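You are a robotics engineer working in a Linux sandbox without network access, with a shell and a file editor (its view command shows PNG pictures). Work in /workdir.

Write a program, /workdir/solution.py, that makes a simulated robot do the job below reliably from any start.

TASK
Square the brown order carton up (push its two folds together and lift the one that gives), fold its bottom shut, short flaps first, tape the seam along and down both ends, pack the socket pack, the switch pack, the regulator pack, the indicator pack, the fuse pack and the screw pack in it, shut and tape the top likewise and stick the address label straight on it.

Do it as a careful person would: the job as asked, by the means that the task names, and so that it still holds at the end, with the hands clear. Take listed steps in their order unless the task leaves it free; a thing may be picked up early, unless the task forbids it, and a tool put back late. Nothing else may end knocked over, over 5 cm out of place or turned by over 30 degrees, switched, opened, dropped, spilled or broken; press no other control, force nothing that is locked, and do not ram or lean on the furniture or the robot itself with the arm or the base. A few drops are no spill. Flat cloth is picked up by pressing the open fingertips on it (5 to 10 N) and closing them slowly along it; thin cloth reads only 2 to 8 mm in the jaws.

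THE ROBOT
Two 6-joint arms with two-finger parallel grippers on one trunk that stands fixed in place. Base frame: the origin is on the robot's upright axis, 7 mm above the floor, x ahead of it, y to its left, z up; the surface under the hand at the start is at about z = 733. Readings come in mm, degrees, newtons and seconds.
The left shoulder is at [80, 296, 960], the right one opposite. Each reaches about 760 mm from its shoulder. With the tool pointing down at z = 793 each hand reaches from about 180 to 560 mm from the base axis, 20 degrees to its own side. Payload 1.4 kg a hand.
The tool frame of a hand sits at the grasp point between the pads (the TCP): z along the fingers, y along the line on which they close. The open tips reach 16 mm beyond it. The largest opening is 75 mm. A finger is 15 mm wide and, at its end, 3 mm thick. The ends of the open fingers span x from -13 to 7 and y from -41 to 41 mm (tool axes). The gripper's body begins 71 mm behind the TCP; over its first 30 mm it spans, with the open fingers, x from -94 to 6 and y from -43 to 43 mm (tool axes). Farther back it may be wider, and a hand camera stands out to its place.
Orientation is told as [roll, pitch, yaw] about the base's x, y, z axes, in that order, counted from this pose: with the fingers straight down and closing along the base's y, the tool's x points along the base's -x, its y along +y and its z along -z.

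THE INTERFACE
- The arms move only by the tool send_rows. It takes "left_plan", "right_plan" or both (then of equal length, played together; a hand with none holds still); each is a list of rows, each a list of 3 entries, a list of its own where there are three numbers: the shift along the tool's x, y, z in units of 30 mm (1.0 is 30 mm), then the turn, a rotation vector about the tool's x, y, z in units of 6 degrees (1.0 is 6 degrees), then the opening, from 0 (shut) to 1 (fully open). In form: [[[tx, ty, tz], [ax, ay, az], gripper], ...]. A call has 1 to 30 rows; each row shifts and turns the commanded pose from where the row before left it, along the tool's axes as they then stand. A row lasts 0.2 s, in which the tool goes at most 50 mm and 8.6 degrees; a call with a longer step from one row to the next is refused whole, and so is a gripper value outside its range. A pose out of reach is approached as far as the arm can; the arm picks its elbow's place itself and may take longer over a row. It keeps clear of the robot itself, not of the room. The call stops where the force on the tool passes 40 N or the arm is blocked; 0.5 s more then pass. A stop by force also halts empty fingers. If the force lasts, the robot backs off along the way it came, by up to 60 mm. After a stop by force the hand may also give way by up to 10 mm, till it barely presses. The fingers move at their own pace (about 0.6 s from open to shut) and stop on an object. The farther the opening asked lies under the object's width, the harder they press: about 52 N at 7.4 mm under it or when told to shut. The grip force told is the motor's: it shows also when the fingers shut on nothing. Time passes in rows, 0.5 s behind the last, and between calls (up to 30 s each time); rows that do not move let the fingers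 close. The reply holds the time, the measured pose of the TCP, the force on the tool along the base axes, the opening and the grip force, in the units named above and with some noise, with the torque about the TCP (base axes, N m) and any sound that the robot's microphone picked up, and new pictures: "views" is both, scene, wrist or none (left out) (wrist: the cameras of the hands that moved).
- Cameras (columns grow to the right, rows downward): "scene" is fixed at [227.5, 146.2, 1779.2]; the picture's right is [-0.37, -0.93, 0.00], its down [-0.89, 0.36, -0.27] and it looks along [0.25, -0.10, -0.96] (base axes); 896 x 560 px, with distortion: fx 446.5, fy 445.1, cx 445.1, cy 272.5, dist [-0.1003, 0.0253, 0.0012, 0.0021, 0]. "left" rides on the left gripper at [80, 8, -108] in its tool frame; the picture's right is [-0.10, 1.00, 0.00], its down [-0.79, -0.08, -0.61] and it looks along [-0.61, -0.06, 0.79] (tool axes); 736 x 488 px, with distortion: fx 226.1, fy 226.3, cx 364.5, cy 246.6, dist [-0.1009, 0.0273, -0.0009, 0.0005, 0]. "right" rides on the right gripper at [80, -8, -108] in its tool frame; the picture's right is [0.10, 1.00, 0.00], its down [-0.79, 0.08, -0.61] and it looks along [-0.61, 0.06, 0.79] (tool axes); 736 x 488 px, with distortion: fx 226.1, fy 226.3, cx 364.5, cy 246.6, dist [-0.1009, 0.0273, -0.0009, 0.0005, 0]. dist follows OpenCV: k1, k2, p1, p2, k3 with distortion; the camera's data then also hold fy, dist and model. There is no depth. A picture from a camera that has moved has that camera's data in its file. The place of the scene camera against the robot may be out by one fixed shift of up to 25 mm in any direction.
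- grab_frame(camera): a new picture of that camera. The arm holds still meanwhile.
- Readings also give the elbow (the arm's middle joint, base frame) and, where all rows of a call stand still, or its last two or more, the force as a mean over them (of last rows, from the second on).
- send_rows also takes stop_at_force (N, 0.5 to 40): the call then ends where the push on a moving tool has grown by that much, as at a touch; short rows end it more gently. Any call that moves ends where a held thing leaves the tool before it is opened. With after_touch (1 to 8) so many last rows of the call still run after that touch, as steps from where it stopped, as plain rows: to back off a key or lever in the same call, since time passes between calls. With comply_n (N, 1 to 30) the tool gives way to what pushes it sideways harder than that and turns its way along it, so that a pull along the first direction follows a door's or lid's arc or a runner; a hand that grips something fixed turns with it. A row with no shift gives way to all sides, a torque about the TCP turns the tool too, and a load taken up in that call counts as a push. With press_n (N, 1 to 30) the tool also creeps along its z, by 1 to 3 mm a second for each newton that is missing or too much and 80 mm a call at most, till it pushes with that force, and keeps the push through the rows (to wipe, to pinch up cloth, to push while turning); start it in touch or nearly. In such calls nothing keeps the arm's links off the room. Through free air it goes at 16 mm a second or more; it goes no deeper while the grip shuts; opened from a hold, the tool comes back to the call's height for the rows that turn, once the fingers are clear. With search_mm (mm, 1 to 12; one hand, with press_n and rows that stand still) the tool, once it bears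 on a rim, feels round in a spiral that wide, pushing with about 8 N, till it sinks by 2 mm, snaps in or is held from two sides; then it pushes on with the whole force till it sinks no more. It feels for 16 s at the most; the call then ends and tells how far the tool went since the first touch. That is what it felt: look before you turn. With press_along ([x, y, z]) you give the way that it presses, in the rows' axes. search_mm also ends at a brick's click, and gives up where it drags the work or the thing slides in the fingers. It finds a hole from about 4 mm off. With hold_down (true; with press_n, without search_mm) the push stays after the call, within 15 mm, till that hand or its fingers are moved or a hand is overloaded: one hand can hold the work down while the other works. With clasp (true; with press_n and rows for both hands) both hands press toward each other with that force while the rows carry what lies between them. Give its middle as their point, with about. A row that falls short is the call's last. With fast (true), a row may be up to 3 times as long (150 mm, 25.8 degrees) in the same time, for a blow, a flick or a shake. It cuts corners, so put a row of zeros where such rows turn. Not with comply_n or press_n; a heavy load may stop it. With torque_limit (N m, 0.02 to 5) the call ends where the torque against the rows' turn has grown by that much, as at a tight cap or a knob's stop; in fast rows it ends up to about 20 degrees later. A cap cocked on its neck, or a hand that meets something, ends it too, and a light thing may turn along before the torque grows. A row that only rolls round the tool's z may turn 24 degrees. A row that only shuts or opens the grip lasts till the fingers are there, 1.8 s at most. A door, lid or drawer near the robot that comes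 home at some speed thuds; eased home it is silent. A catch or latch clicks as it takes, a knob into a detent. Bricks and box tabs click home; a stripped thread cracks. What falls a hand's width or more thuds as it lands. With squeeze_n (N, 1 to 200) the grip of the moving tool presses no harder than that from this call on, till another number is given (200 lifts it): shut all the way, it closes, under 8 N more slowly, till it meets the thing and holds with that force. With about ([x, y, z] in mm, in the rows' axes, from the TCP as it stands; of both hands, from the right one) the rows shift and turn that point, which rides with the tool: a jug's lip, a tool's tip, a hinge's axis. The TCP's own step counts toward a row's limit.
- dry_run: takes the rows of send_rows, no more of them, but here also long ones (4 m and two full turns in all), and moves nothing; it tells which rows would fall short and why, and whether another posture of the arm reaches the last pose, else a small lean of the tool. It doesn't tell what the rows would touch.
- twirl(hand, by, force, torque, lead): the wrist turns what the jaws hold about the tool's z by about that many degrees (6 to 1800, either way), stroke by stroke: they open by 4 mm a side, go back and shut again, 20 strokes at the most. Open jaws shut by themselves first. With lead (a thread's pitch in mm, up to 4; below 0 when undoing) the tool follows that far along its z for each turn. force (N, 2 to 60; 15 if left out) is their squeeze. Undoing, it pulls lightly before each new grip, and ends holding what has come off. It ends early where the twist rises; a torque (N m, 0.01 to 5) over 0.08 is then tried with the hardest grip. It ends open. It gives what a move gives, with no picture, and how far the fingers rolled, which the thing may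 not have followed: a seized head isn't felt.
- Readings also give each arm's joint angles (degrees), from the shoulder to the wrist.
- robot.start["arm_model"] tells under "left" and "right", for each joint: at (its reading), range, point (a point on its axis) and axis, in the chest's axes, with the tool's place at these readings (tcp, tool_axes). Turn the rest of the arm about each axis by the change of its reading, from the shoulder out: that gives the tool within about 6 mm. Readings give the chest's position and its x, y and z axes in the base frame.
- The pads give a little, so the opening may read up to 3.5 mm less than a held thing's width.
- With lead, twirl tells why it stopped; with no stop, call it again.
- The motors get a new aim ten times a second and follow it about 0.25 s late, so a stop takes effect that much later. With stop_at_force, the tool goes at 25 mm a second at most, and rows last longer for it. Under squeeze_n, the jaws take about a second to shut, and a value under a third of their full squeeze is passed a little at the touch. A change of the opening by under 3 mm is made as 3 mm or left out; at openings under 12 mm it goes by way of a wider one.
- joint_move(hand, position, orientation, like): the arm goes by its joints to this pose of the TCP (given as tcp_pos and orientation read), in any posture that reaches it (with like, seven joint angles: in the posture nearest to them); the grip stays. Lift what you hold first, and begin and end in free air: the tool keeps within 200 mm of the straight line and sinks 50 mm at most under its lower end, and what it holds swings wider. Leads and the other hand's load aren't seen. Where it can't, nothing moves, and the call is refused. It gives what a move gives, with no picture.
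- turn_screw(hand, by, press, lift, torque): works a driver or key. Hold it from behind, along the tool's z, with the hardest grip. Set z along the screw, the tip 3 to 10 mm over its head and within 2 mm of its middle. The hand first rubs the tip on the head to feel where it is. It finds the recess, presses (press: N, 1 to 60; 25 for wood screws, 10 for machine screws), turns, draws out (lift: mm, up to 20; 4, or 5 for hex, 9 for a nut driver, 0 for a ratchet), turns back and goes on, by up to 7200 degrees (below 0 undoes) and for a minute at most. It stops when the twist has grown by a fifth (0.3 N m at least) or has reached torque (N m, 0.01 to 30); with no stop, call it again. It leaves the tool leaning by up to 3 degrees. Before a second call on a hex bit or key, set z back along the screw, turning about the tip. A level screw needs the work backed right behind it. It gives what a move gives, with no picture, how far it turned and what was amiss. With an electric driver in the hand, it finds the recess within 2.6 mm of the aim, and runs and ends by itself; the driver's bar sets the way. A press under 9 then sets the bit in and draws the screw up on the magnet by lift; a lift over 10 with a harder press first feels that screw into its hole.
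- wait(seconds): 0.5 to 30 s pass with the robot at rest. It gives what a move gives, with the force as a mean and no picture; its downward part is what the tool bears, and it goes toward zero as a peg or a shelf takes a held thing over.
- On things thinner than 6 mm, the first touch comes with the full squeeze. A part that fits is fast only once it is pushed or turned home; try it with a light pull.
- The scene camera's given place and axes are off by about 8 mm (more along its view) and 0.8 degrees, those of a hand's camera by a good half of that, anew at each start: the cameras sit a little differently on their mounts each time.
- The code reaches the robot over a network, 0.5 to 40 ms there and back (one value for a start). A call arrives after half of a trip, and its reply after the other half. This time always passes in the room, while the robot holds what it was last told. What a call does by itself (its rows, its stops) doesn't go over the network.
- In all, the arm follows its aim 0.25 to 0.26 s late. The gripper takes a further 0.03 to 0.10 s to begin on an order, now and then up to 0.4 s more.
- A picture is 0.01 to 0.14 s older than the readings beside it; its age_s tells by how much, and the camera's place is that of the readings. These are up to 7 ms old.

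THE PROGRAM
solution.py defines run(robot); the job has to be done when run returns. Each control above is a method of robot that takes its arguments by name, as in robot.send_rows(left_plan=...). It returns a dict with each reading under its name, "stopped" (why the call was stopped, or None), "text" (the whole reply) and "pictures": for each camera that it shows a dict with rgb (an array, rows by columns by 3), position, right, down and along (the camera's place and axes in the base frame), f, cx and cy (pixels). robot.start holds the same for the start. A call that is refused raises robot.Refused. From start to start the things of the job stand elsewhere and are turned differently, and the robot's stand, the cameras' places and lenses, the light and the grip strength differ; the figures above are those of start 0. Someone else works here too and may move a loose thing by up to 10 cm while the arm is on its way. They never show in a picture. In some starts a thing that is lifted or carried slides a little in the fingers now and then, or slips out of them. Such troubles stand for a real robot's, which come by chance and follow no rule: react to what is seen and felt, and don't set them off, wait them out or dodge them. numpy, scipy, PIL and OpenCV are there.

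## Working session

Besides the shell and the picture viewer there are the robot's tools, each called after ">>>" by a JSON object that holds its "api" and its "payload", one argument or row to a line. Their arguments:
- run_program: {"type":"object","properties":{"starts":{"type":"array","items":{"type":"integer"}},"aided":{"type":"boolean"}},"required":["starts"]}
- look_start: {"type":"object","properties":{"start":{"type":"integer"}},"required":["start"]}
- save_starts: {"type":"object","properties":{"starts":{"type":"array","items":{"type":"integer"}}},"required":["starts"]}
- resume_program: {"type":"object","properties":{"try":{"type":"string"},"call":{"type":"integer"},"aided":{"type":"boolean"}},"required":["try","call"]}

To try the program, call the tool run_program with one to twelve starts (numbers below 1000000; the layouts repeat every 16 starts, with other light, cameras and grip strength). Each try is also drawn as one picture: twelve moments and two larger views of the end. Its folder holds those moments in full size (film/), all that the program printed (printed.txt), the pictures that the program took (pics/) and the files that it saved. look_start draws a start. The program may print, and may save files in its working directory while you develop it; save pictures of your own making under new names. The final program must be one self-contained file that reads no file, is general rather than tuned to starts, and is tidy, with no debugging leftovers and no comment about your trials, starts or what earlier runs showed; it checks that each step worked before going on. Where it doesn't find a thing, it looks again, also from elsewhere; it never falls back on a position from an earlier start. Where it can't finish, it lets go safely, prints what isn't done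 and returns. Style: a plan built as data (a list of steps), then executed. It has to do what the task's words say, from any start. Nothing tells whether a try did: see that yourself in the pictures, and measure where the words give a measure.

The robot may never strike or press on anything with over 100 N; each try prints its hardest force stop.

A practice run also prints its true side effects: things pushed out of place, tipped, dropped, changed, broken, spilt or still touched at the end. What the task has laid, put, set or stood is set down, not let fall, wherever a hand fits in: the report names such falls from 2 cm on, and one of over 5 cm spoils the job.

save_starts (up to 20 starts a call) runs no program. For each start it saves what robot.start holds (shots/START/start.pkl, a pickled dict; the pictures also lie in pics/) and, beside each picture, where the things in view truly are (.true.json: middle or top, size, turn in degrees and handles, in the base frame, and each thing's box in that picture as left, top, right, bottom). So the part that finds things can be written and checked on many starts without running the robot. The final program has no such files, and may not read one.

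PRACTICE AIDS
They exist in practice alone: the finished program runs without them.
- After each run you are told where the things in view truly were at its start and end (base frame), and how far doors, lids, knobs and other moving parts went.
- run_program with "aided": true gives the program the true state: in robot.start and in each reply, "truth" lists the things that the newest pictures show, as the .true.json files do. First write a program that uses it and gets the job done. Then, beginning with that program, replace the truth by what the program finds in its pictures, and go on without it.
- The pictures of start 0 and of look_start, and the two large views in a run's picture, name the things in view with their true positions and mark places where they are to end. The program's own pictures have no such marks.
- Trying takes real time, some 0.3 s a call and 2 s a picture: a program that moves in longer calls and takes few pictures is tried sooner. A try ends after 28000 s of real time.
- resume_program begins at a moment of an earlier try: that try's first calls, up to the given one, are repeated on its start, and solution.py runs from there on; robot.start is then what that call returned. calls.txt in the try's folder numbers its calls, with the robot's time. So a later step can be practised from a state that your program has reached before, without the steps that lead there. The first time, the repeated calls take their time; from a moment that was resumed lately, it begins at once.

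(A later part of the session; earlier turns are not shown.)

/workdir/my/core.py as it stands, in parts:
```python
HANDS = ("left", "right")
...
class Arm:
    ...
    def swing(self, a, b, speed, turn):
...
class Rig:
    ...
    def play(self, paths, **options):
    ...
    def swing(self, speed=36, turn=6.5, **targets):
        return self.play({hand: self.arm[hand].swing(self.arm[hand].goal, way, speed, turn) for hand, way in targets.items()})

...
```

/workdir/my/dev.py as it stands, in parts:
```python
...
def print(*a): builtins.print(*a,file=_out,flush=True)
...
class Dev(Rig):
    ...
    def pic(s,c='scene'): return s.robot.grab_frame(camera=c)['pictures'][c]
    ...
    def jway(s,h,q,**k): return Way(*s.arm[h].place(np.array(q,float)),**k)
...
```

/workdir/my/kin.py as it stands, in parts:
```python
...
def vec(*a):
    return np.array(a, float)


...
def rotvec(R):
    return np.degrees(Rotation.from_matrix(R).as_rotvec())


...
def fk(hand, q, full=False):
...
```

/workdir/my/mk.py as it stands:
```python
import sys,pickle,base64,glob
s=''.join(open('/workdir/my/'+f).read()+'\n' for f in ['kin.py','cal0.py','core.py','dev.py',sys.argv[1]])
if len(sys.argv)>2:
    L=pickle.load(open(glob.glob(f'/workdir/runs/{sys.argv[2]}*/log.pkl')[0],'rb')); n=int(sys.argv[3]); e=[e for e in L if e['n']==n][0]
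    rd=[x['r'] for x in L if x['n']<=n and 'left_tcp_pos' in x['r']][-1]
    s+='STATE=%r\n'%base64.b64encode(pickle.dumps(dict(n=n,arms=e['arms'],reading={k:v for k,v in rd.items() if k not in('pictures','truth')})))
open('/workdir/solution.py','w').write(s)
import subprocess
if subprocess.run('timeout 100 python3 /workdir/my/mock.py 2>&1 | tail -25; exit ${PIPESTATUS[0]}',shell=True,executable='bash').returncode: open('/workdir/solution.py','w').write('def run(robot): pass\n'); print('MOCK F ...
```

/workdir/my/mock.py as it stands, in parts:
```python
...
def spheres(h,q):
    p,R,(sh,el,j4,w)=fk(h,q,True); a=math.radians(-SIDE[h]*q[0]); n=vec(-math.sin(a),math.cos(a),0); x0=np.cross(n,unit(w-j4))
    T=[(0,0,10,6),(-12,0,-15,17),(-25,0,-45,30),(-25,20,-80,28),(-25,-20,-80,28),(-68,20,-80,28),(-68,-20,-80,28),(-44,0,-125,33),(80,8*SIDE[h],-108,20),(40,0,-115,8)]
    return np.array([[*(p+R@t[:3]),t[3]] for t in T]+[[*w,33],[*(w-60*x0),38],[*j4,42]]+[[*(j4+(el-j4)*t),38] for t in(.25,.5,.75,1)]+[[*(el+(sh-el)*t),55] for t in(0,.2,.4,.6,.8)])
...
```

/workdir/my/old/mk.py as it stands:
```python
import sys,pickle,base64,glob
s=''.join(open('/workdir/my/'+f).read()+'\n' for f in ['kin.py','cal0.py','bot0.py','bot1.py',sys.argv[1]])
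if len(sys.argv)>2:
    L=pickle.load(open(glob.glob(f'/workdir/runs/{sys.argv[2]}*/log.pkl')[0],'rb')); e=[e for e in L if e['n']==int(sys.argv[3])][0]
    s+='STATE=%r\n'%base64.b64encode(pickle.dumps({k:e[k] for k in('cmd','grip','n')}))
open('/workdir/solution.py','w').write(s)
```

View /workdir/my/ortho16.png

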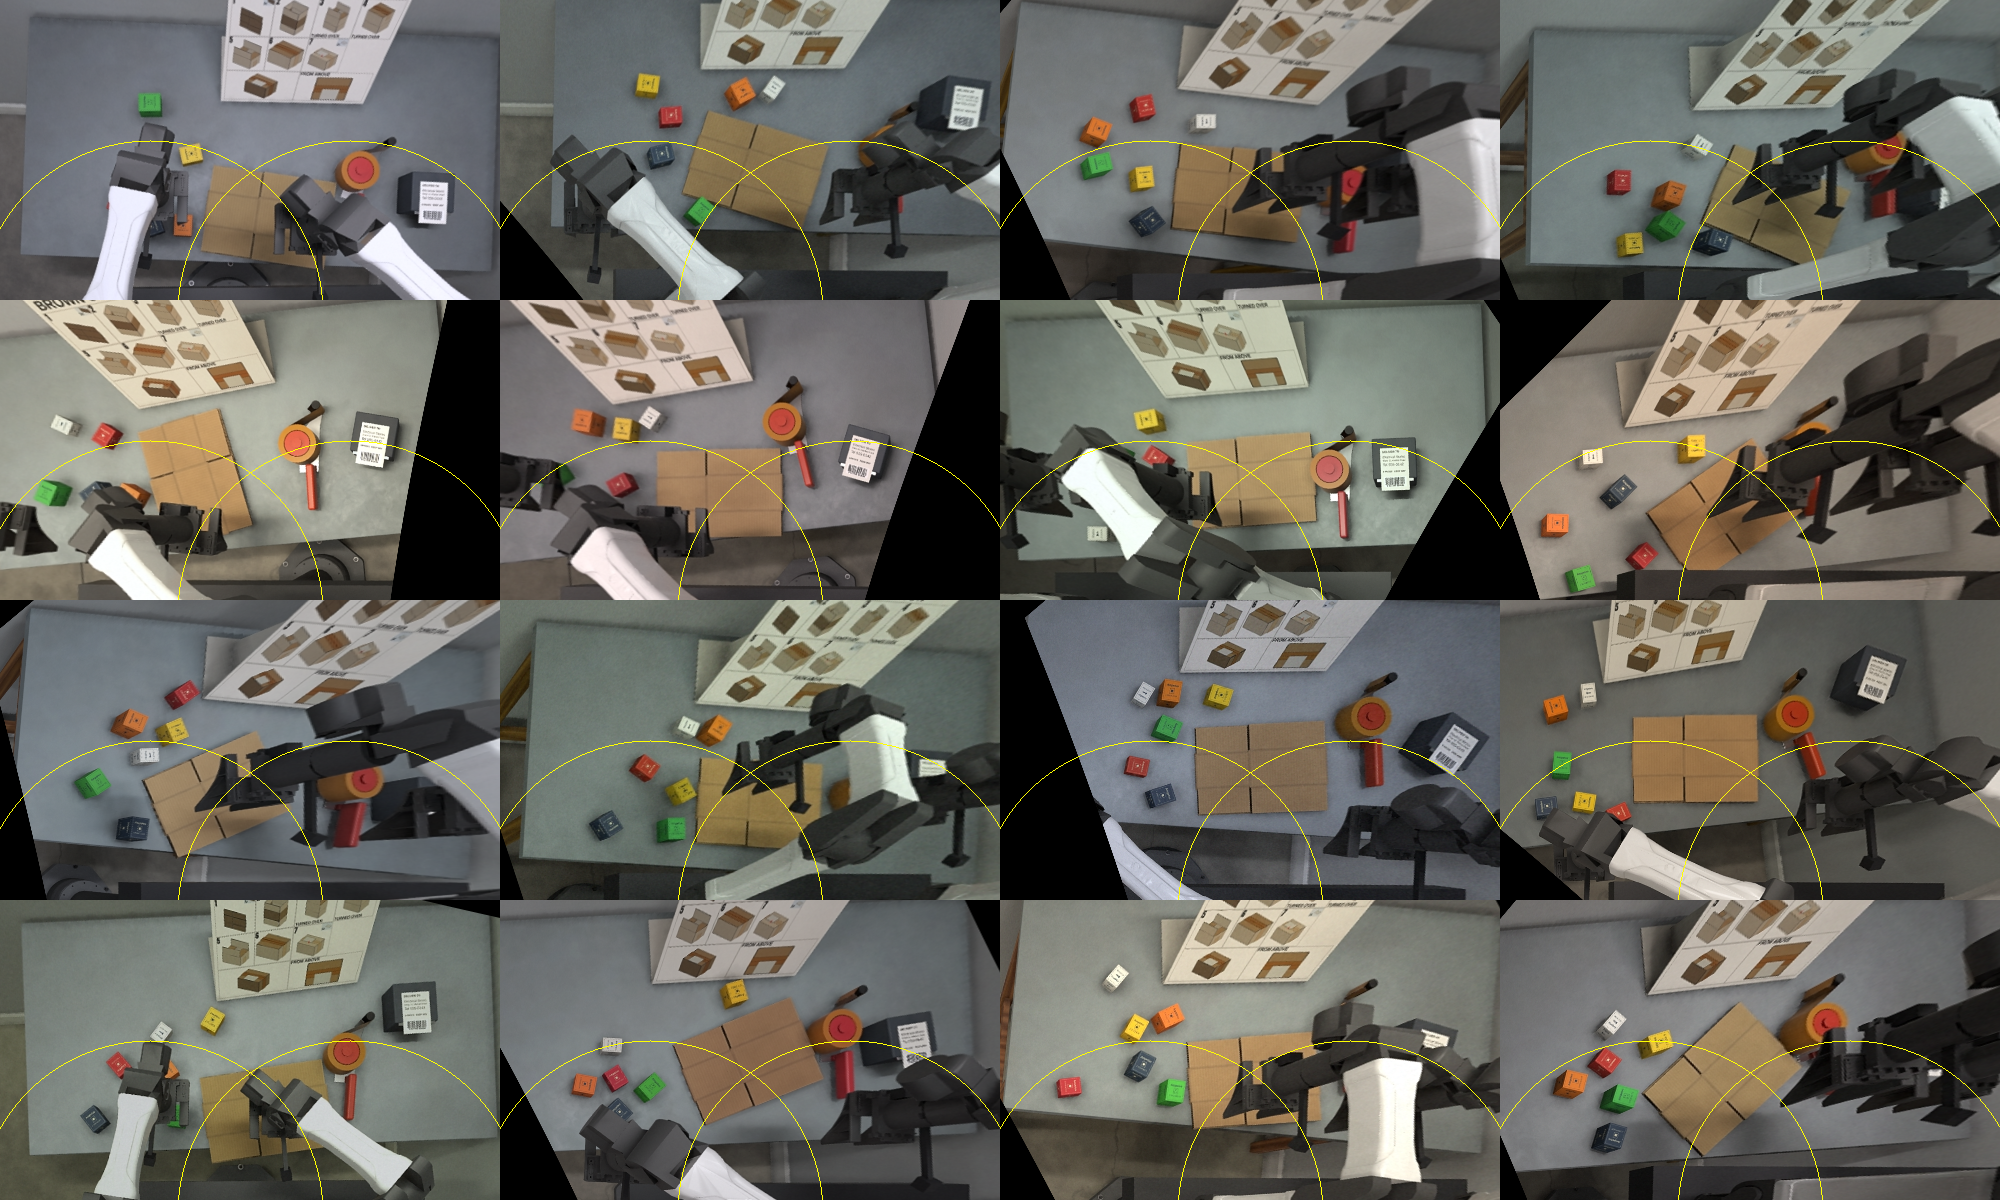

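```bash
cd /workdir/my; cat > an19.py <<'E'
from kin import *
from mock import spheres,body
import itertools
Q=[vec(*q) for q in [[0, 5, 64, 47, 90, -76],[44, -15, 137, 49, 116, -108], [23, 30, 87, 55, 52, -107], [-19, 40, 78, 67, 26, -78],  [-34, -12, 142, -5, 22, -67], [-23, 9, 137, -21, 48, -63], [21, 30, 83, 39, 51, 13], [-23, 27, 110, 73, 64, 33], [52, -16, 136, 17, 110, 49], [12, 14, 147, -34, 43, 58], [4, 36, 91, 79, 55, 77], [4, 30, 101, -8, 24, 91],[-10,0,90,60,90,0]]]
n=len(Q); D=np.zeros((n,n))
for i in range(n):
  for j in range(i):
    qs=[Q[i]+(Q[j]-Q[i])*t for t in np.linspace(0,1,13)]
    S=np.array([spheres('right',q) for q in qs]); P=[fk('right',q) for q in qs]
    d=12*max(max(np.linalg.norm(a[0]-b[0])/36,np.linalg.norm(rotvec(a[1]@b[1].T))/6.5) for a,b in zip(P,P[1:]))
    D[i,j]=D[j,i]=d+100*((S[:,:13,2]-S[:,:13,3]).min()<858 or (S[...,1]+S[...,3]).max()>-12 or (S[...,0]+S[...,3]).max()>592)
rng=np.random.default_rng(0); o=list(range(n)); c=lambda o:sum(D[a,b] for a,b in zip(o,o[1:]))
for it in range(60000):
    i,j=sorted(rng.integers(1,n-1,2)); p=o[:i]+o[i:j+1][::-1]+o[j+1:]
    if c(p)<c(o)-8*(1-it/60000)*np.log(rng.random()): o=p
print(c(o),[Q[i].astype(int).tolist() for i in o],[int(D[a,b]) for a,b in zip(o,o[1:])])
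E
python3 an19.py
```

```text
115.75233088666724 [[0, 5, 64, 47, 90, -76], [44, -15, 137, 49, 116, -108], [23, 30, 87, 55, 52, -107], [-23, 9, 137, -21, 48, -63], [-34, -12, 142, -5, 22, -67], [-19, 40, 78, 67, 26, -78], [21, 30, 83, 39, 51, 13], [-23, 27, 110, 73, 64, 33], [4, 36, 91, 79, 55, 77], [4, 30, 101, -8, 24, 91], [12, 14, 147, -34, 43, 58], [52, -16, 136, 17, 110, 49], [-10, 0, 90, 60, 90, 0]] [15, 9, 12, 3, 8, 8, 14, 4, 12, 5, 8, 10]
```

```bash
cd /workdir/my; cat > e32.py <<'E'
SURVEY=[[0, 5, 64, 47, 90, -76], [44, -15, 137, 49, 116, -108], [23, 30, 87, 55, 52, -107], [-23, 9, 137, -21, 48, -63], [-34, -12, 142, -5, 22, -67], [-19, 40, 78, 67, 26, -78], [21, 30, 83, 39, 51, 13], [-23, 27, 110, 73, 64, 33], [4, 36, 91, 79, 55, 77], [4, 30, 101, -8, 24, 91], [12, 14, 147, -34, 43, 58], [52, -16, 136, 17, 110, 49], [-10, 0, 90, 60, 90, 0]]
def main(b):
    for q in SURVEY:
        b.play({h:(lambda p:p+p[-1:])(b.arm[h].swing(b.arm[h].goal,b.jway(h,q),36,6.5)) for h in HANDS},views='wrist')
    b.swing(**{h:b.jway(h,[-40,-35,110,70,90,0]) for h in HANDS}); b.pic()
E
python3 mk.py e32.py
```

```text
(no output)
```

>>> {"api": "run_program", "payload": {
  "starts": [0,1,2,3,4,5,6,7],
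  "aided": true
}}

```text
start 0: the program ran to its end; ended at 40 s after 15 calls; force stops 0; side effects: none; picture: runs/059_start0/film.png
truly, at the start (base frame, mm): brown order carton middle [371.0, 14.0, 735.0], turned -99.0 degrees; socket pack middle [683.0, 281.0, 755.0], turned 1.0 degrees; brown order carton inside top [325.0, 21.0, 811.0], turned -99.0 degrees; switch pack middle [332.0, 279.0, 755.0], turned -162.0 degrees; regulator pack middle [335.0, 189.0, 754.0], turned -93.0 degrees; indicator pack middle [407.0, 377.0, 747.0], turned -108.0 degrees; fuse pack middle [540.0, 165.0, 749.0], turned 12.0 degrees; screw pack middle [500.0, 303.0, 748.0], turned -99.0 degrees; address label middle [388.0, -503.0, 808.0], turned -93.0 degrees; brown order carton back bottom flap middle [258.0, -120.0, 744.0], turned to 0.0 degrees (shut 90.0, open 0.0); brown order carton front bottom flap middle [281.0, 28.0, 735.0], turned to 0.0 degrees (shut 90.0, open 0.0); brown order carton back wall middle [348.0, -134.0, 744.0], turned to 178.0 degrees (shut 90.0, open 0.0); brown order carton left bottom flap middle [290.0, 62.0, 741.0], turned to 0.0 degrees (shut 90.0, open 0.0); brown order carton left wall middle [376.0, 48.0, 741.0], turned to 2.0 degrees (shut 90.0, open 0.0); brown order carton back top flap middle [438.0, -149.0, 744.0], turned to 0.0 degrees (shut 90.0, open 0.0); brown order carton front top flap middle [461.0, -1.0, 735.0], turned to 0.0 degrees (shut 90.0, open 0.0)
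truly, at the end (base frame, mm): brown order carton middle [371.0, 14.0, 735.0], turned -99.0 degrees; socket pack middle [683.0, 281.0, 755.0], turned 1.0 degrees; brown order carton inside top [325.0, 21.0, 811.0], turned -99.0 degrees; switch pack middle [332.0, 279.0, 755.0], turned -162.0 degrees; regulator pack middle [335.0, 189.0, 754.0], turned -93.0 degrees; indicator pack middle [407.0, 377.0, 747.0], turned -108.0 degrees; fuse pack middle [540.0, 165.0, 749.0], turned 12.0 degrees; screw pack middle [500.0, 303.0, 748.0], turned -99.0 degrees; address label middle [388.0, -503.0, 808.0], turned -93.0 degrees; label feeder middle [414.0, -505.0, 770.0], turned -93.0 degrees; red tape gun middle [447.0, -310.0, 762.0], turned -18.0 degrees
truly, parts that move: brown order carton back bottom flap turns from 90 (shut) to 0 (open) degrees: 0 at the start, 0 to 0 on the way, 0 at the end; brown order carton front bottom flap turns from 90 (shut) to 0 (open) degrees: 0 at the start, 0 to 0 on the way, 0 at the end; brown order carton back wall turns from 90 (shut) to 0 (open) degrees: 178 at the start, 178 to 178 on the way, 178 at the end; brown order carton left bottom flap turns from 90 (shut) to 0 (open) degrees: 0 at the start, 0 to 0 on the way, 0 at the end; brown order carton left wall turns from 90 (shut) to 0 (open) degrees: 2 at the start, 2 to 2 on the way, 2 at the end; brown order carton back top flap turns from 90 (shut) to 0 (open) degrees: 0 at the start, 0 to 0 on the way, 0 at the end; brown order carton front top flap turns from 90 (shut) to 0 (open) degrees: 0 at the start, 0 to 0 on the way, 0 at the end; brown order carton left top flap turns from 90 (shut) to 0 (open) degrees: 0 at the start, 0 to 0 on the way, 0 at the end

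start 1: the program ran to its end; ended at 40 s after 15 calls; force stops 0; side effects: none; picture: runs/059_start1/film.png
truly, at the start (base frame, mm): brown order carton middle [482.0, 87.0, 745.0], turned -107.0 degrees; socket pack middle [334.0, 183.0, 765.0], turned -130.0 degrees; brown order carton inside top [437.0, 101.0, 822.0], turned -107.0 degrees; switch pack middle [494.0, 296.0, 765.0], turned -165.0 degrees; regulator pack middle [672.0, 69.0, 764.0], turned 118.0 degrees; indicator pack middle [610.0, 266.0, 757.0], turned -176.0 degrees; fuse pack middle [698.0, 334.0, 759.0], turned 173.0 degrees; screw pack middle [688.0, -26.0, 758.0], turned -125.0 degrees; address label middle [605.0, -518.0, 818.0], turned -98.0 degrees; brown order carton right bottom flap middle [344.0, -64.0, 747.0], turned to -0.0 degrees (shut 90.0, open 0.0); brown order carton back bottom flap middle [350.0, -29.0, 754.0], turned to 0.0 degrees (shut 90.0, open 0.0); brown order carton back wall middle [438.0, -56.0, 754.0], turned to 178.0 degrees (shut 90.0, open 0.0); brown order carton front bottom flap middle [394.0, 114.0, 745.0], turned to 0.0 degrees (shut 90.0, open 0.0); brown order carton back top flap middle [525.0, -83.0, 754.0], turned to 0.0 degrees (shut 90.0, open 0.0); brown order carton left bottom flap middle [408.0, 146.0, 751.0], turned to 0.0 degrees (shut 90.0, open 0.0); brown order carton left wall middle [492.0, 121.0, 751.0], turned to 2.0 degrees (shut 90.0, open 0.0)
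truly, at the end (base frame, mm): brown order carton middle [482.0, 87.0, 745.0], turned -107.0 degrees; socket pack middle [334.0, 183.0, 765.0], turned -130.0 degrees; brown order carton inside top [437.0, 101.0, 822.0], turned -107.0 degrees; switch pack middle [494.0, 296.0, 765.0], turned -165.0 degrees; regulator pack middle [672.0, 69.0, 764.0], turned 118.0 degrees; indicator pack middle [610.0, 266.0, 757.0], turned -176.0 degrees; fuse pack middle [698.0, 334.0, 759.0], turned 173.0 degrees; screw pack middle [688.0, -26.0, 758.0], turned -125.0 degrees; address label middle [605.0, -518.0, 818.0], turned -98.0 degrees; red tape gun middle [481.0, -353.0, 772.0], turned 1.0 degrees
truly, parts that move: brown order carton right bottom flap turns from 90 (shut) to 0 (open) degrees: -0 at the start, -0 to -0 on the way, -0 at the end; brown order carton back bottom flap turns from 90 (shut) to 0 (open) degrees: 0 at the start, 0 to 0 on the way, 0 at the end; brown order carton back wall turns from 90 (shut) to 0 (open) degrees: 178 at the start, 178 to 178 on the way, 178 at the end; brown order carton front bottom flap turns from 90 (shut) to 0 (open) degrees: 0 at the start, 0 to 0 on the way, 0 at the end; brown order carton back top flap turns from 90 (shut) to 0 (open) degrees: 0 at the start, 0 to 0 on the way, 0 at the end; brown order carton left bottom flap turns from 90 (shut) to 0 (open) degrees: 0 at the start, 0 to 0 on the way, 0 at the end; brown order carton left wall turns from 90 (shut) to 0 (open) degrees: 2 at the start, 2 to 2 on the way, 2 at the end; brown order carton right wall turns from 90 (shut) to 0 (open) degrees: 2 at the start, 2 to 2 on the way, 2 at the end

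start 2: the program ran to its end; ended at 41 s after 15 calls; force stops 0; side effects: none; picture: runs/059_start2/film.png
truly, at the start (base frame, mm): brown order carton middle [424.0, 123.0, 752.0], turned -97.0 degrees; socket pack middle [487.0, 476.0, 772.0], turned 13.0 degrees; brown order carton inside top [378.0, 129.0, 828.0], turned -97.0 degrees; switch pack middle [324.0, 330.0, 772.0], turned -52.0 degrees; regulator pack middle [586.0, 477.0, 771.0], turned 158.0 degrees; indicator pack middle [660.0, 334.0, 764.0], turned 102.0 degrees; fuse pack middle [452.0, 341.0, 766.0], turned -84.0 degrees; screw pack middle [613.0, 162.0, 765.0], turned -1.0 degrees; address label middle [439.0, -387.0, 825.0], turned -97.0 degrees; brown order carton back bottom flap middle [316.0, -15.0, 761.0], turned to 0.0 degrees (shut 90.0, open 0.0); brown order carton back wall middle [407.0, -26.0, 761.0], turned to 178.0 degrees (shut 90.0, open 0.0); brown order carton front bottom flap middle [334.0, 134.0, 752.0], turned to 0.0 degrees (shut 90.0, open 0.0); brown order carton left bottom flap middle [342.0, 168.0, 758.0], turned to 0.0 degrees (shut 90.0, open 0.0); brown order carton back top flap middle [497.0, -37.0, 761.0], turned to 0.0 degrees (shut 90.0, open 0.0); brown order carton left wall middle [429.0, 158.0, 758.0], turned to 2.0 degrees (shut 90.0, open 0.0); red tape gun middle [386.0, -230.0, 779.0], turned -7.0 degrees
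truly, at the end (base frame, mm): brown order carton middle [424.0, 123.0, 752.0], turned -97.0 degrees; socket pack middle [487.0, 476.0, 772.0], turned 13.0 degrees; brown order carton inside top [378.0, 129.0, 828.0], turned -97.0 degrees; switch pack middle [324.0, 330.0, 772.0], turned -52.0 degrees; regulator pack middle [586.0, 477.0, 771.0], turned 158.0 degrees; indicator pack middle [660.0, 334.0, 764.0], turned 102.0 degrees; fuse pack middle [452.0, 341.0, 766.0], turned -84.0 degrees; screw pack middle [613.0, 162.0, 765.0], turned -1.0 degrees; address label middle [439.0, -387.0, 825.0], turned -97.0 degrees; label feeder middle [464.0, -390.0, 787.0], turned -97.0 degrees; red tape gun middle [386.0, -230.0, 779.0], turned -7.0 degrees; brown order carton left bottom flap middle [342.0, 168.0, 758.0], turned to 0.0 degrees (shut 90.0, open 0.0); brown order carton front bottom flap middle [334.0, 134.0, 752.0], turned to 0.0 degrees (shut 90.0, open 0.0)
truly, parts that move: brown order carton back bottom flap turns from 90 (shut) to 0 (open) degrees: 0 at the start, 0 to 0 on the way, 0 at the end; brown order carton back wall turns from 90 (shut) to 0 (open) degrees: 178 at the start, 178 to 178 on the way, 178 at the end; brown order carton front bottom flap turns from 90 (shut) to 0 (open) degrees: 0 at the start, 0 to 0 on the way, 0 at the end; brown order carton left bottom flap turns from 90 (shut) to 0 (open) degrees: 0 at the start, 0 to 0 on the way, 0 at the end; brown order carton back top flap turns from 90 (shut) to 0 (open) degrees: 0 at the start, 0 to 0 on the way, 0 at the end; brown order carton left wall turns from 90 (shut) to 0 (open) degrees: 2 at the start, 2 to 2 on the way, 2 at the end; brown order carton right wall turns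 from 90 (shut) to 0 (open) degrees: 2 at the start, 2 to 2 on the way, 2 at the end; brown order carton right top flap turns from 90 (shut) to 0 (open) degrees: -0 at the start, -0 to -0 on the way, -0 at the end

start 3: the program ran to its end; ended at 41 s after 15 calls; force stops 0; side effects: none; picture: runs/059_start3/film.png
truly, at the start (base frame, mm): brown order carton middle [412.0, 3.0, 742.0], turned -114.0 degrees; socket pack middle [319.0, 279.0, 762.0], turned 144.0 degrees; brown order carton inside top [369.0, 22.0, 818.0], turned -114.0 degrees; switch pack middle [273.0, 141.0, 762.0], turned 161.0 degrees; regulator pack middle [410.0, 268.0, 761.0], turned -109.0 degrees; indicator pack middle [453.0, 406.0, 754.0], turned -92.0 degrees; fuse pack middle [268.0, 378.0, 756.0], turned 94.0 degrees; screw pack middle [555.0, 176.0, 755.0], turned -34.0 degrees; address label middle [388.0, -479.0, 815.0], turned -94.0 degrees; brown order carton back wall middle [351.0, -134.0, 751.0], turned to 178.0 degrees (shut 90.0, open 0.0); brown order carton back bottom flap middle [268.0, -97.0, 751.0], turned to 0.0 degrees (shut 90.0, open 0.0); brown order carton front bottom flap middle [329.0, 40.0, 742.0], turned to 0.0 degrees (shut 90.0, open 0.0); brown order carton back top flap middle [435.0, -171.0, 751.0], turned to 0.0 degrees (shut 90.0, open 0.0); brown order carton left bottom flap middle [346.0, 70.0, 748.0], turned to 0.0 degrees (shut 90.0, open 0.0); brown order carton left wall middle [426.0, 35.0, 748.0], turned to 2.0 degrees (shut 90.0, open 0.0); brown order carton front top flap middle [496.0, -34.0, 742.0], turned to 0.0 degrees (shut 90.0, open 0.0)
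truly, at the end (base frame, mm): brown order carton middle [412.0, 3.0, 742.0], turned -114.0 degrees; socket pack middle [319.0, 279.0, 762.0], turned 144.0 degrees; switch pack middle [273.0, 141.0, 762.0], turned 161.0 degrees; regulator pack middle [410.0, 268.0, 761.0], turned -109.0 degrees; indicator pack middle [453.0, 406.0, 754.0], turned -92.0 degrees; fuse pack middle [268.0, 378.0, 756.0], turned 94.0 degrees; screw pack middle [555.0, 176.0, 755.0], turned -34.0 degrees; address label middle [388.0, -479.0, 815.0], turned -94.0 degrees; label feeder middle [413.0, -481.0, 777.0], turned -94.0 degrees; brown order carton right wall middle [337.0, -167.0, 744.0], turned to 2.0 degrees (shut 90.0, open 0.0); brown order carton right top flap middle [417.0, -202.0, 744.0], turned to -0.0 degrees (shut 90.0, open 0.0); red tape gun middle [499.0, -340.0, 769.0], turned -1.0 degrees
truly, parts that move: brown order carton back wall turns from 90 (shut) to 0 (open) degrees: 178 at the start, 178 to 178 on the way, 178 at the end; brown order carton back bottom flap turns from 90 (shut) to 0 (open) degrees: 0 at the start, 0 to 0 on the way, 0 at the end; brown order carton front bottom flap turns from 90 (shut) to 0 (open) degrees: 0 at the start, 0 to 0 on the way, 0 at the end; brown order carton back top flap turns from 90 (shut) to 0 (open) degrees: 0 at the start, 0 to 0 on the way, 0 at the end; brown order carton left bottom flap turns from 90 (shut) to 0 (open) degrees: 0 at the start, 0 to 0 on the way, 0 at the end; brown order carton left wall turns from 90 (shut) to 0 (open) degrees: 2 at the start, 2 to 2 on the way, 2 at the end; brown order carton front top flap turns from 90 (shut) to 0 (open) degrees: 0 at the start, 0 to 0 on the way, 0 at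 the end; brown order carton left top flap turns from 90 (shut) to 0 (open) degrees: 0 at the start, 0 to 0 on the way, 0 at the end

start 4: the program ran to its end; ended at 40 s after 15 calls; force stops 0; side effects: none; picture: runs/059_start4/film.png
truly, at the start (base frame, mm): socket pack middle [414.0, 599.0, 770.0], turned -114.0 degrees; brown order carton inside top [517.0, 253.0, 827.0], turned -163.0 degrees; switch pack middle [410.0, 461.0, 770.0], turned -144.0 degrees; regulator pack middle [407.0, 361.0, 769.0], turned -30.0 degrees; indicator pack middle [584.0, 443.0, 762.0], turned -123.0 degrees; fuse pack middle [288.0, 394.0, 764.0], turned 74.0 degrees; screw pack middle [615.0, 565.0, 763.0], turned 155.0 degrees; address label middle [543.0, -354.0, 823.0], turned -100.0 degrees; brown order carton right top flap middle [378.0, 71.0, 753.0], turned to -0.0 degrees (shut 90.0, open 0.0); brown order carton back top flap middle [413.0, 77.0, 759.0], turned to 0.0 degrees (shut 90.0, open 0.0); brown order carton right wall middle [353.0, 155.0, 753.0], turned to 2.0 degrees (shut 90.0, open 0.0); brown order carton back wall middle [386.0, 165.0, 759.0], turned to 178.0 degrees (shut 90.0, open 0.0); brown order carton back bottom flap middle [360.0, 253.0, 759.0], turned to 0.0 degrees (shut 90.0, open 0.0); brown order carton right bottom flap middle [328.0, 239.0, 753.0], turned to -0.0 degrees (shut 90.0, open 0.0); brown order carton front bottom flap middle [504.0, 295.0, 750.0], turned to 0.0 degrees (shut 90.0, open 0.0); red tape gun middle [517.0, -149.0, 777.0], turned 3.0 degrees
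truly, at the end (base frame, mm): socket pack middle [414.0, 599.0, 770.0], turned -114.0 degrees; brown order carton inside top [517.0, 253.0, 827.0], turned -163.0 degrees; switch pack middle [410.0, 461.0, 770.0], turned -144.0 degrees; regulator pack middle [407.0, 361.0, 769.0], turned -30.0 degrees; indicator pack middle [584.0, 443.0, 762.0], turned -123.0 degrees; fuse pack middle [288.0, 394.0, 764.0], turned 74.0 degrees; screw pack middle [615.0, 565.0, 763.0], turned 155.0 degrees; address label middle [543.0, -354.0, 823.0], turned -100.0 degrees; brown order carton back bottom flap middle [360.0, 253.0, 759.0], turned to 0.0 degrees (shut 90.0, open 0.0); brown order carton back wall middle [386.0, 165.0, 759.0], turned to 178.0 degrees (shut 90.0, open 0.0); brown order carton front bottom flap middle [504.0, 295.0, 750.0], turned to 0.0 degrees (shut 90.0, open 0.0)
truly, parts that move: brown order carton right top flap turns from 90 (shut) to 0 (open) degrees: -0 at the start, -0 to -0 on the way, -0 at the end; brown order carton back top flap turns from 90 (shut) to 0 (open) degrees: 0 at the start, 0 to 0 on the way, 0 at the end; brown order carton right wall turns from 90 (shut) to 0 (open) degrees: 2 at the start, 2 to 2 on the way, 2 at the end; brown order carton back wall turns from 90 (shut) to 0 (open) degrees: 178 at the start, 178 to 178 on the way, 178 at the end; brown order carton back bottom flap turns from 90 (shut) to 0 (open) degrees: 0 at the start, 0 to 0 on the way, 0 at the end; brown order carton right bottom flap turns from 90 (shut) to 0 (open) degrees: -0 at the start, -0 to -0 on the way, -0 at the end; brown order carton front bottom flap turns from 90 (shut) to 0 (open) degrees: 0 at the start, 0 to 0 on the way, 0 at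 the end; brown order carton left bottom flap turns from 90 (shut) to 0 (open) degrees: 0 at the start, 0 to 0 on the way, 0 at the end

start 5: the program ran to its end; ended at 40 s after 15 calls; force stops 0; side effects: none; picture: runs/059_start5/film.png
truly, at the start (base frame, mm): brown order carton middle [426.0, 162.0, 750.0], turned -88.0 degrees; socket pack middle [473.0, 557.0, 770.0], turned 34.0 degrees; brown order carton inside top [379.0, 161.0, 826.0], turned -88.0 degrees; switch pack middle [337.0, 404.0, 770.0], turned -160.0 degrees; regulator pack middle [625.0, 460.0, 769.0], turned 81.0 degrees; indicator pack middle [448.0, 366.0, 762.0], turned -151.0 degrees; fuse pack middle [607.0, 355.0, 764.0], turned 84.0 degrees; screw pack middle [641.0, 280.0, 763.0], turned 57.0 degrees; address label middle [515.0, -336.0, 823.0], turned -105.0 degrees; brown order carton back bottom flap middle [339.0, 10.0, 759.0], turned to 0.0 degrees (shut 90.0, open 0.0); brown order carton right bottom flap middle [344.0, -25.0, 752.0], turned to -0.0 degrees (shut 90.0, open 0.0); brown order carton left bottom flap middle [338.0, 195.0, 756.0], turned to 0.0 degrees (shut 90.0, open 0.0); brown order carton left wall middle [425.0, 198.0, 756.0], turned to 2.0 degrees (shut 90.0, open 0.0); brown order carton front bottom flap middle [335.0, 160.0, 750.0], turned to 0.0 degrees (shut 90.0, open 0.0); brown order carton back wall middle [430.0, 13.0, 759.0], turned to 178.0 degrees (shut 90.0, open 0.0); brown order carton right wall middle [431.0, -23.0, 752.0], turned to 2.0 degrees (shut 90.0, open 0.0)
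truly, at the end (base frame, mm): brown order carton middle [426.0, 162.0, 750.0], turned -88.0 degrees; socket pack middle [473.0, 557.0, 770.0], turned 34.0 degrees; brown order carton inside top [379.0, 161.0, 826.0], turned -88.0 degrees; switch pack middle [337.0, 404.0, 770.0], turned -160.0 degrees; regulator pack middle [625.0, 460.0, 769.0], turned 81.0 degrees; indicator pack middle [448.0, 366.0, 762.0], turned -151.0 degrees; fuse pack middle [607.0, 355.0, 764.0], turned 84.0 degrees; screw pack middle [641.0, 280.0, 763.0], turned 57.0 degrees; address label middle [515.0, -336.0, 823.0], turned -105.0 degrees; brown order carton left bottom flap middle [338.0, 195.0, 756.0], turned to 0.0 degrees (shut 90.0, open 0.0); brown order carton front bottom flap middle [335.0, 160.0, 750.0], turned to 0.0 degrees (shut 90.0, open 0.0); brown order carton left wall middle [425.0, 198.0, 756.0], turned to 2.0 degrees (shut 90.0, open 0.0)
truly, parts that move: brown order carton back bottom flap turns from 90 (shut) to 0 (open) degrees: 0 at the start, 0 to 0 on the way, 0 at the end; brown order carton right bottom flap turns from 90 (shut) to 0 (open) degrees: -0 at the start, -0 to -0 on the way, -0 at the end; brown order carton left bottom flap turns from 90 (shut) to 0 (open) degrees: 0 at the start, 0 to 0 on the way, 0 at the end; brown order carton left wall turns from 90 (shut) to 0 (open) degrees: 2 at the start, 2 to 2 on the way, 2 at the end; brown order carton front bottom flap turns from 90 (shut) to 0 (open) degrees: 0 at the start, 0 to 0 on the way, 0 at the end; brown order carton back wall turns from 90 (shut) to 0 (open) degrees: 178 at the start, 178 to 178 on the way, 178 at the end; brown order carton right wall turns from 90 (shut) to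 0 (open) degrees: 2 at the start, 2 to 2 on the way, 2 at the end; brown order carton left top flap turns from 90 (shut) to 0 (open) degrees: 0 at the start, 0 to 0 on the way, 0 at the end

start 6: the program ran to its end; ended at 41 s after 15 calls; force stops 0; side effects: none; picture: runs/059_start6/film.png
truly, at the start (base frame, mm): brown order carton middle [427.0, 55.0, 744.0], turned -86.0 degrees; socket pack middle [499.0, 358.0, 765.0], turned -110.0 degrees; brown order carton inside top [380.0, 51.0, 821.0], turned -86.0 degrees; switch pack middle [389.0, 435.0, 765.0], turned -139.0 degrees; regulator pack middle [399.0, 272.0, 764.0], turned 33.0 degrees; indicator pack middle [494.0, 244.0, 757.0], turned -35.0 degrees; fuse pack middle [601.0, 265.0, 759.0], turned 12.0 degrees; screw pack middle [277.0, 410.0, 758.0], turned -1.0 degrees; address label middle [443.0, -443.0, 818.0], turned -88.0 degrees; brown order carton front bottom flap middle [336.0, 48.0, 744.0], turned to 0.0 degrees (shut 90.0, open 0.0); brown order carton left bottom flap middle [338.0, 84.0, 751.0], turned to 0.0 degrees (shut 90.0, open 0.0); brown order carton back bottom flap middle [346.0, -101.0, 753.0], turned to 0.0 degrees (shut 90.0, open 0.0); brown order carton left wall middle [425.0, 90.0, 751.0], turned to 2.0 degrees (shut 90.0, open 0.0); brown order carton back wall middle [437.0, -95.0, 753.0], turned to 178.0 degrees (shut 90.0, open 0.0); brown order carton front top flap middle [518.0, 61.0, 744.0], turned to 0.0 degrees (shut 90.0, open 0.0); brown order carton left top flap middle [512.0, 96.0, 751.0], turned to 0.0 degrees (shut 90.0, open 0.0)
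truly, at the end (base frame, mm): brown order carton middle [427.0, 55.0, 744.0], turned -86.0 degrees; socket pack middle [499.0, 358.0, 765.0], turned -110.0 degrees; brown order carton inside top [380.0, 51.0, 821.0], turned -86.0 degrees; switch pack middle [389.0, 435.0, 765.0], turned -139.0 degrees; regulator pack middle [399.0, 272.0, 764.0], turned 33.0 degrees; indicator pack middle [494.0, 244.0, 757.0], turned -35.0 degrees; fuse pack middle [601.0, 265.0, 759.0], turned 12.0 degrees; screw pack middle [277.0, 410.0, 758.0], turned -1.0 degrees; address label middle [443.0, -443.0, 818.0], turned -88.0 degrees; label feeder middle [469.0, -442.0, 780.0], turned -88.0 degrees; red tape gun middle [414.0, -272.0, 772.0], turned 3.0 degrees
truly, parts that move: brown order carton front bottom flap turns from 90 (shut) to 0 (open) degrees: 0 at the start, 0 to 0 on the way, 0 at the end; brown order carton left bottom flap turns from 90 (shut) to 0 (open) degrees: 0 at the start, 0 to 0 on the way, 0 at the end; brown order carton back bottom flap turns from 90 (shut) to 0 (open) degrees: 0 at the start, 0 to 0 on the way, 0 at the end; brown order carton left wall turns from 90 (shut) to 0 (open) degrees: 2 at the start, 2 to 2 on the way, 2 at the end; brown order carton back wall turns from 90 (shut) to 0 (open) degrees: 178 at the start, 178 to 178 on the way, 178 at the end; brown order carton front top flap turns from 90 (shut) to 0 (open) degrees: 0 at the start, 0 to 0 on the way, 0 at the end; brown order carton left top flap turns from 90 (shut) to 0 (open) degrees: 0 at the start, 0 to 0 on the way, 0 at the end; brown order carton back top flap turns from 90 (shut) to 0 (open) degrees: 0 at the start, 0 to 0 on the way, 0 at the end

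start 7: the program ran to its end; ended at 40 s after 15 calls; force stops 0; side effects: none; picture: runs/059_start7/film.png
truly, at the start (base frame, mm): brown order carton middle [314.0, 146.0, 734.0], turned -55.0 degrees; socket pack middle [158.0, 512.0, 754.0], turned -73.0 degrees; brown order carton inside top [276.0, 119.0, 811.0], turned -55.0 degrees; switch pack middle [406.0, 405.0, 754.0], turned -135.0 degrees; regulator pack middle [310.0, 585.0, 753.0], turned 178.0 degrees; indicator pack middle [225.0, 329.0, 746.0], turned -134.0 degrees; fuse pack middle [532.0, 191.0, 748.0], turned 92.0 degrees; screw pack middle [502.0, 482.0, 747.0], turned 4.0 degrees; address label middle [589.0, -313.0, 808.0], turned -112.0 degrees; brown order carton back bottom flap middle [327.0, -29.0, 743.0], turned to 0.0 degrees (shut 90.0, open 0.0); brown order carton front bottom flap middle [240.0, 93.0, 734.0], turned to 0.0 degrees (shut 90.0, open 0.0); brown order carton left bottom flap middle [222.0, 124.0, 741.0], turned to 0.0 degrees (shut 90.0, open 0.0); brown order carton back wall middle [401.0, 24.0, 743.0], turned to 178.0 degrees (shut 90.0, open 0.0); brown order carton left wall middle [294.0, 175.0, 741.0], turned to 2.0 degrees (shut 90.0, open 0.0); brown order carton left top flap middle [365.0, 225.0, 741.0], turned to 0.0 degrees (shut 90.0, open 0.0); brown order carton front top flap middle [389.0, 199.0, 734.0], turned to 0.0 degrees (shut 90.0, open 0.0)
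truly, at the end (base frame, mm): brown order carton middle [314.0, 146.0, 734.0], turned -55.0 degrees; socket pack middle [158.0, 512.0, 754.0], turned -73.0 degrees; switch pack middle [406.0, 405.0, 754.0], turned -135.0 degrees; regulator pack middle [310.0, 585.0, 753.0], turned 178.0 degrees; indicator pack middle [225.0, 329.0, 746.0], turned -134.0 degrees; fuse pack middle [532.0, 191.0, 748.0], turned 92.0 degrees; screw pack middle [502.0, 482.0, 747.0], turned 4.0 degrees; address label middle [589.0, -313.0, 808.0], turned -112.0 degrees; brown order carton left top flap middle [365.0, 225.0, 741.0], turned to 0.0 degrees (shut 90.0, open 0.0); brown order carton left wall middle [294.0, 175.0, 741.0], turned to 2.0 degrees (shut 90.0, open 0.0); brown order carton left bottom flap middle [222.0, 124.0, 741.0], turned to 0.0 degrees (shut 90.0, open 0.0); brown order carton front top flap middle [389.0, 199.0, 734.0], turned to 0.0 degrees (shut 90.0, open 0.0)
truly, parts that move: brown order carton back bottom flap turns from 90 (shut) to 0 (open) degrees: 0 at the start, 0 to 0 on the way, 0 at the end; brown order carton front bottom flap turns from 90 (shut) to 0 (open) degrees: 0 at the start, 0 to 0 on the way, 0 at the end; brown order carton left bottom flap turns from 90 (shut) to 0 (open) degrees: 0 at the start, 0 to 0 on the way, 0 at the end; brown order carton back wall turns from 90 (shut) to 0 (open) degrees: 178 at the start, 178 to 178 on the way, 178 at the end; brown order carton left wall turns from 90 (shut) to 0 (open) degrees: 2 at the start, 2 to 2 on the way, 2 at the end; brown order carton left top flap turns from 90 (shut) to 0 (open) degrees: 0 at the start, 0 to 0 on the way, 0 at the end; brown order carton front top flap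 turns from 90 (shut) to 0 (open) degrees: 0 at the start, 0 to 0 on the way, 0 at the end; brown order carton right bottom flap turns from 90 (shut) to 0 (open) degrees: -0 at the start, -0 to -0 on the way, -0 at the end
```

```bash
du -sh /workdir/runs/059*; df -h /workdir | tail -1
```

```text
46M	/workdir/runs/059_start0
48M	/workdir/runs/059_start1
45M	/workdir/runs/059_start2
46M	/workdir/runs/059_start3
46M	/workdir/runs/059_start4
46M	/workdir/runs/059_start5
46M	/workdir/runs/059_start6
47M	/workdir/runs/059_start7
/dev/vda        252G  2.9G   79G   4% /
```

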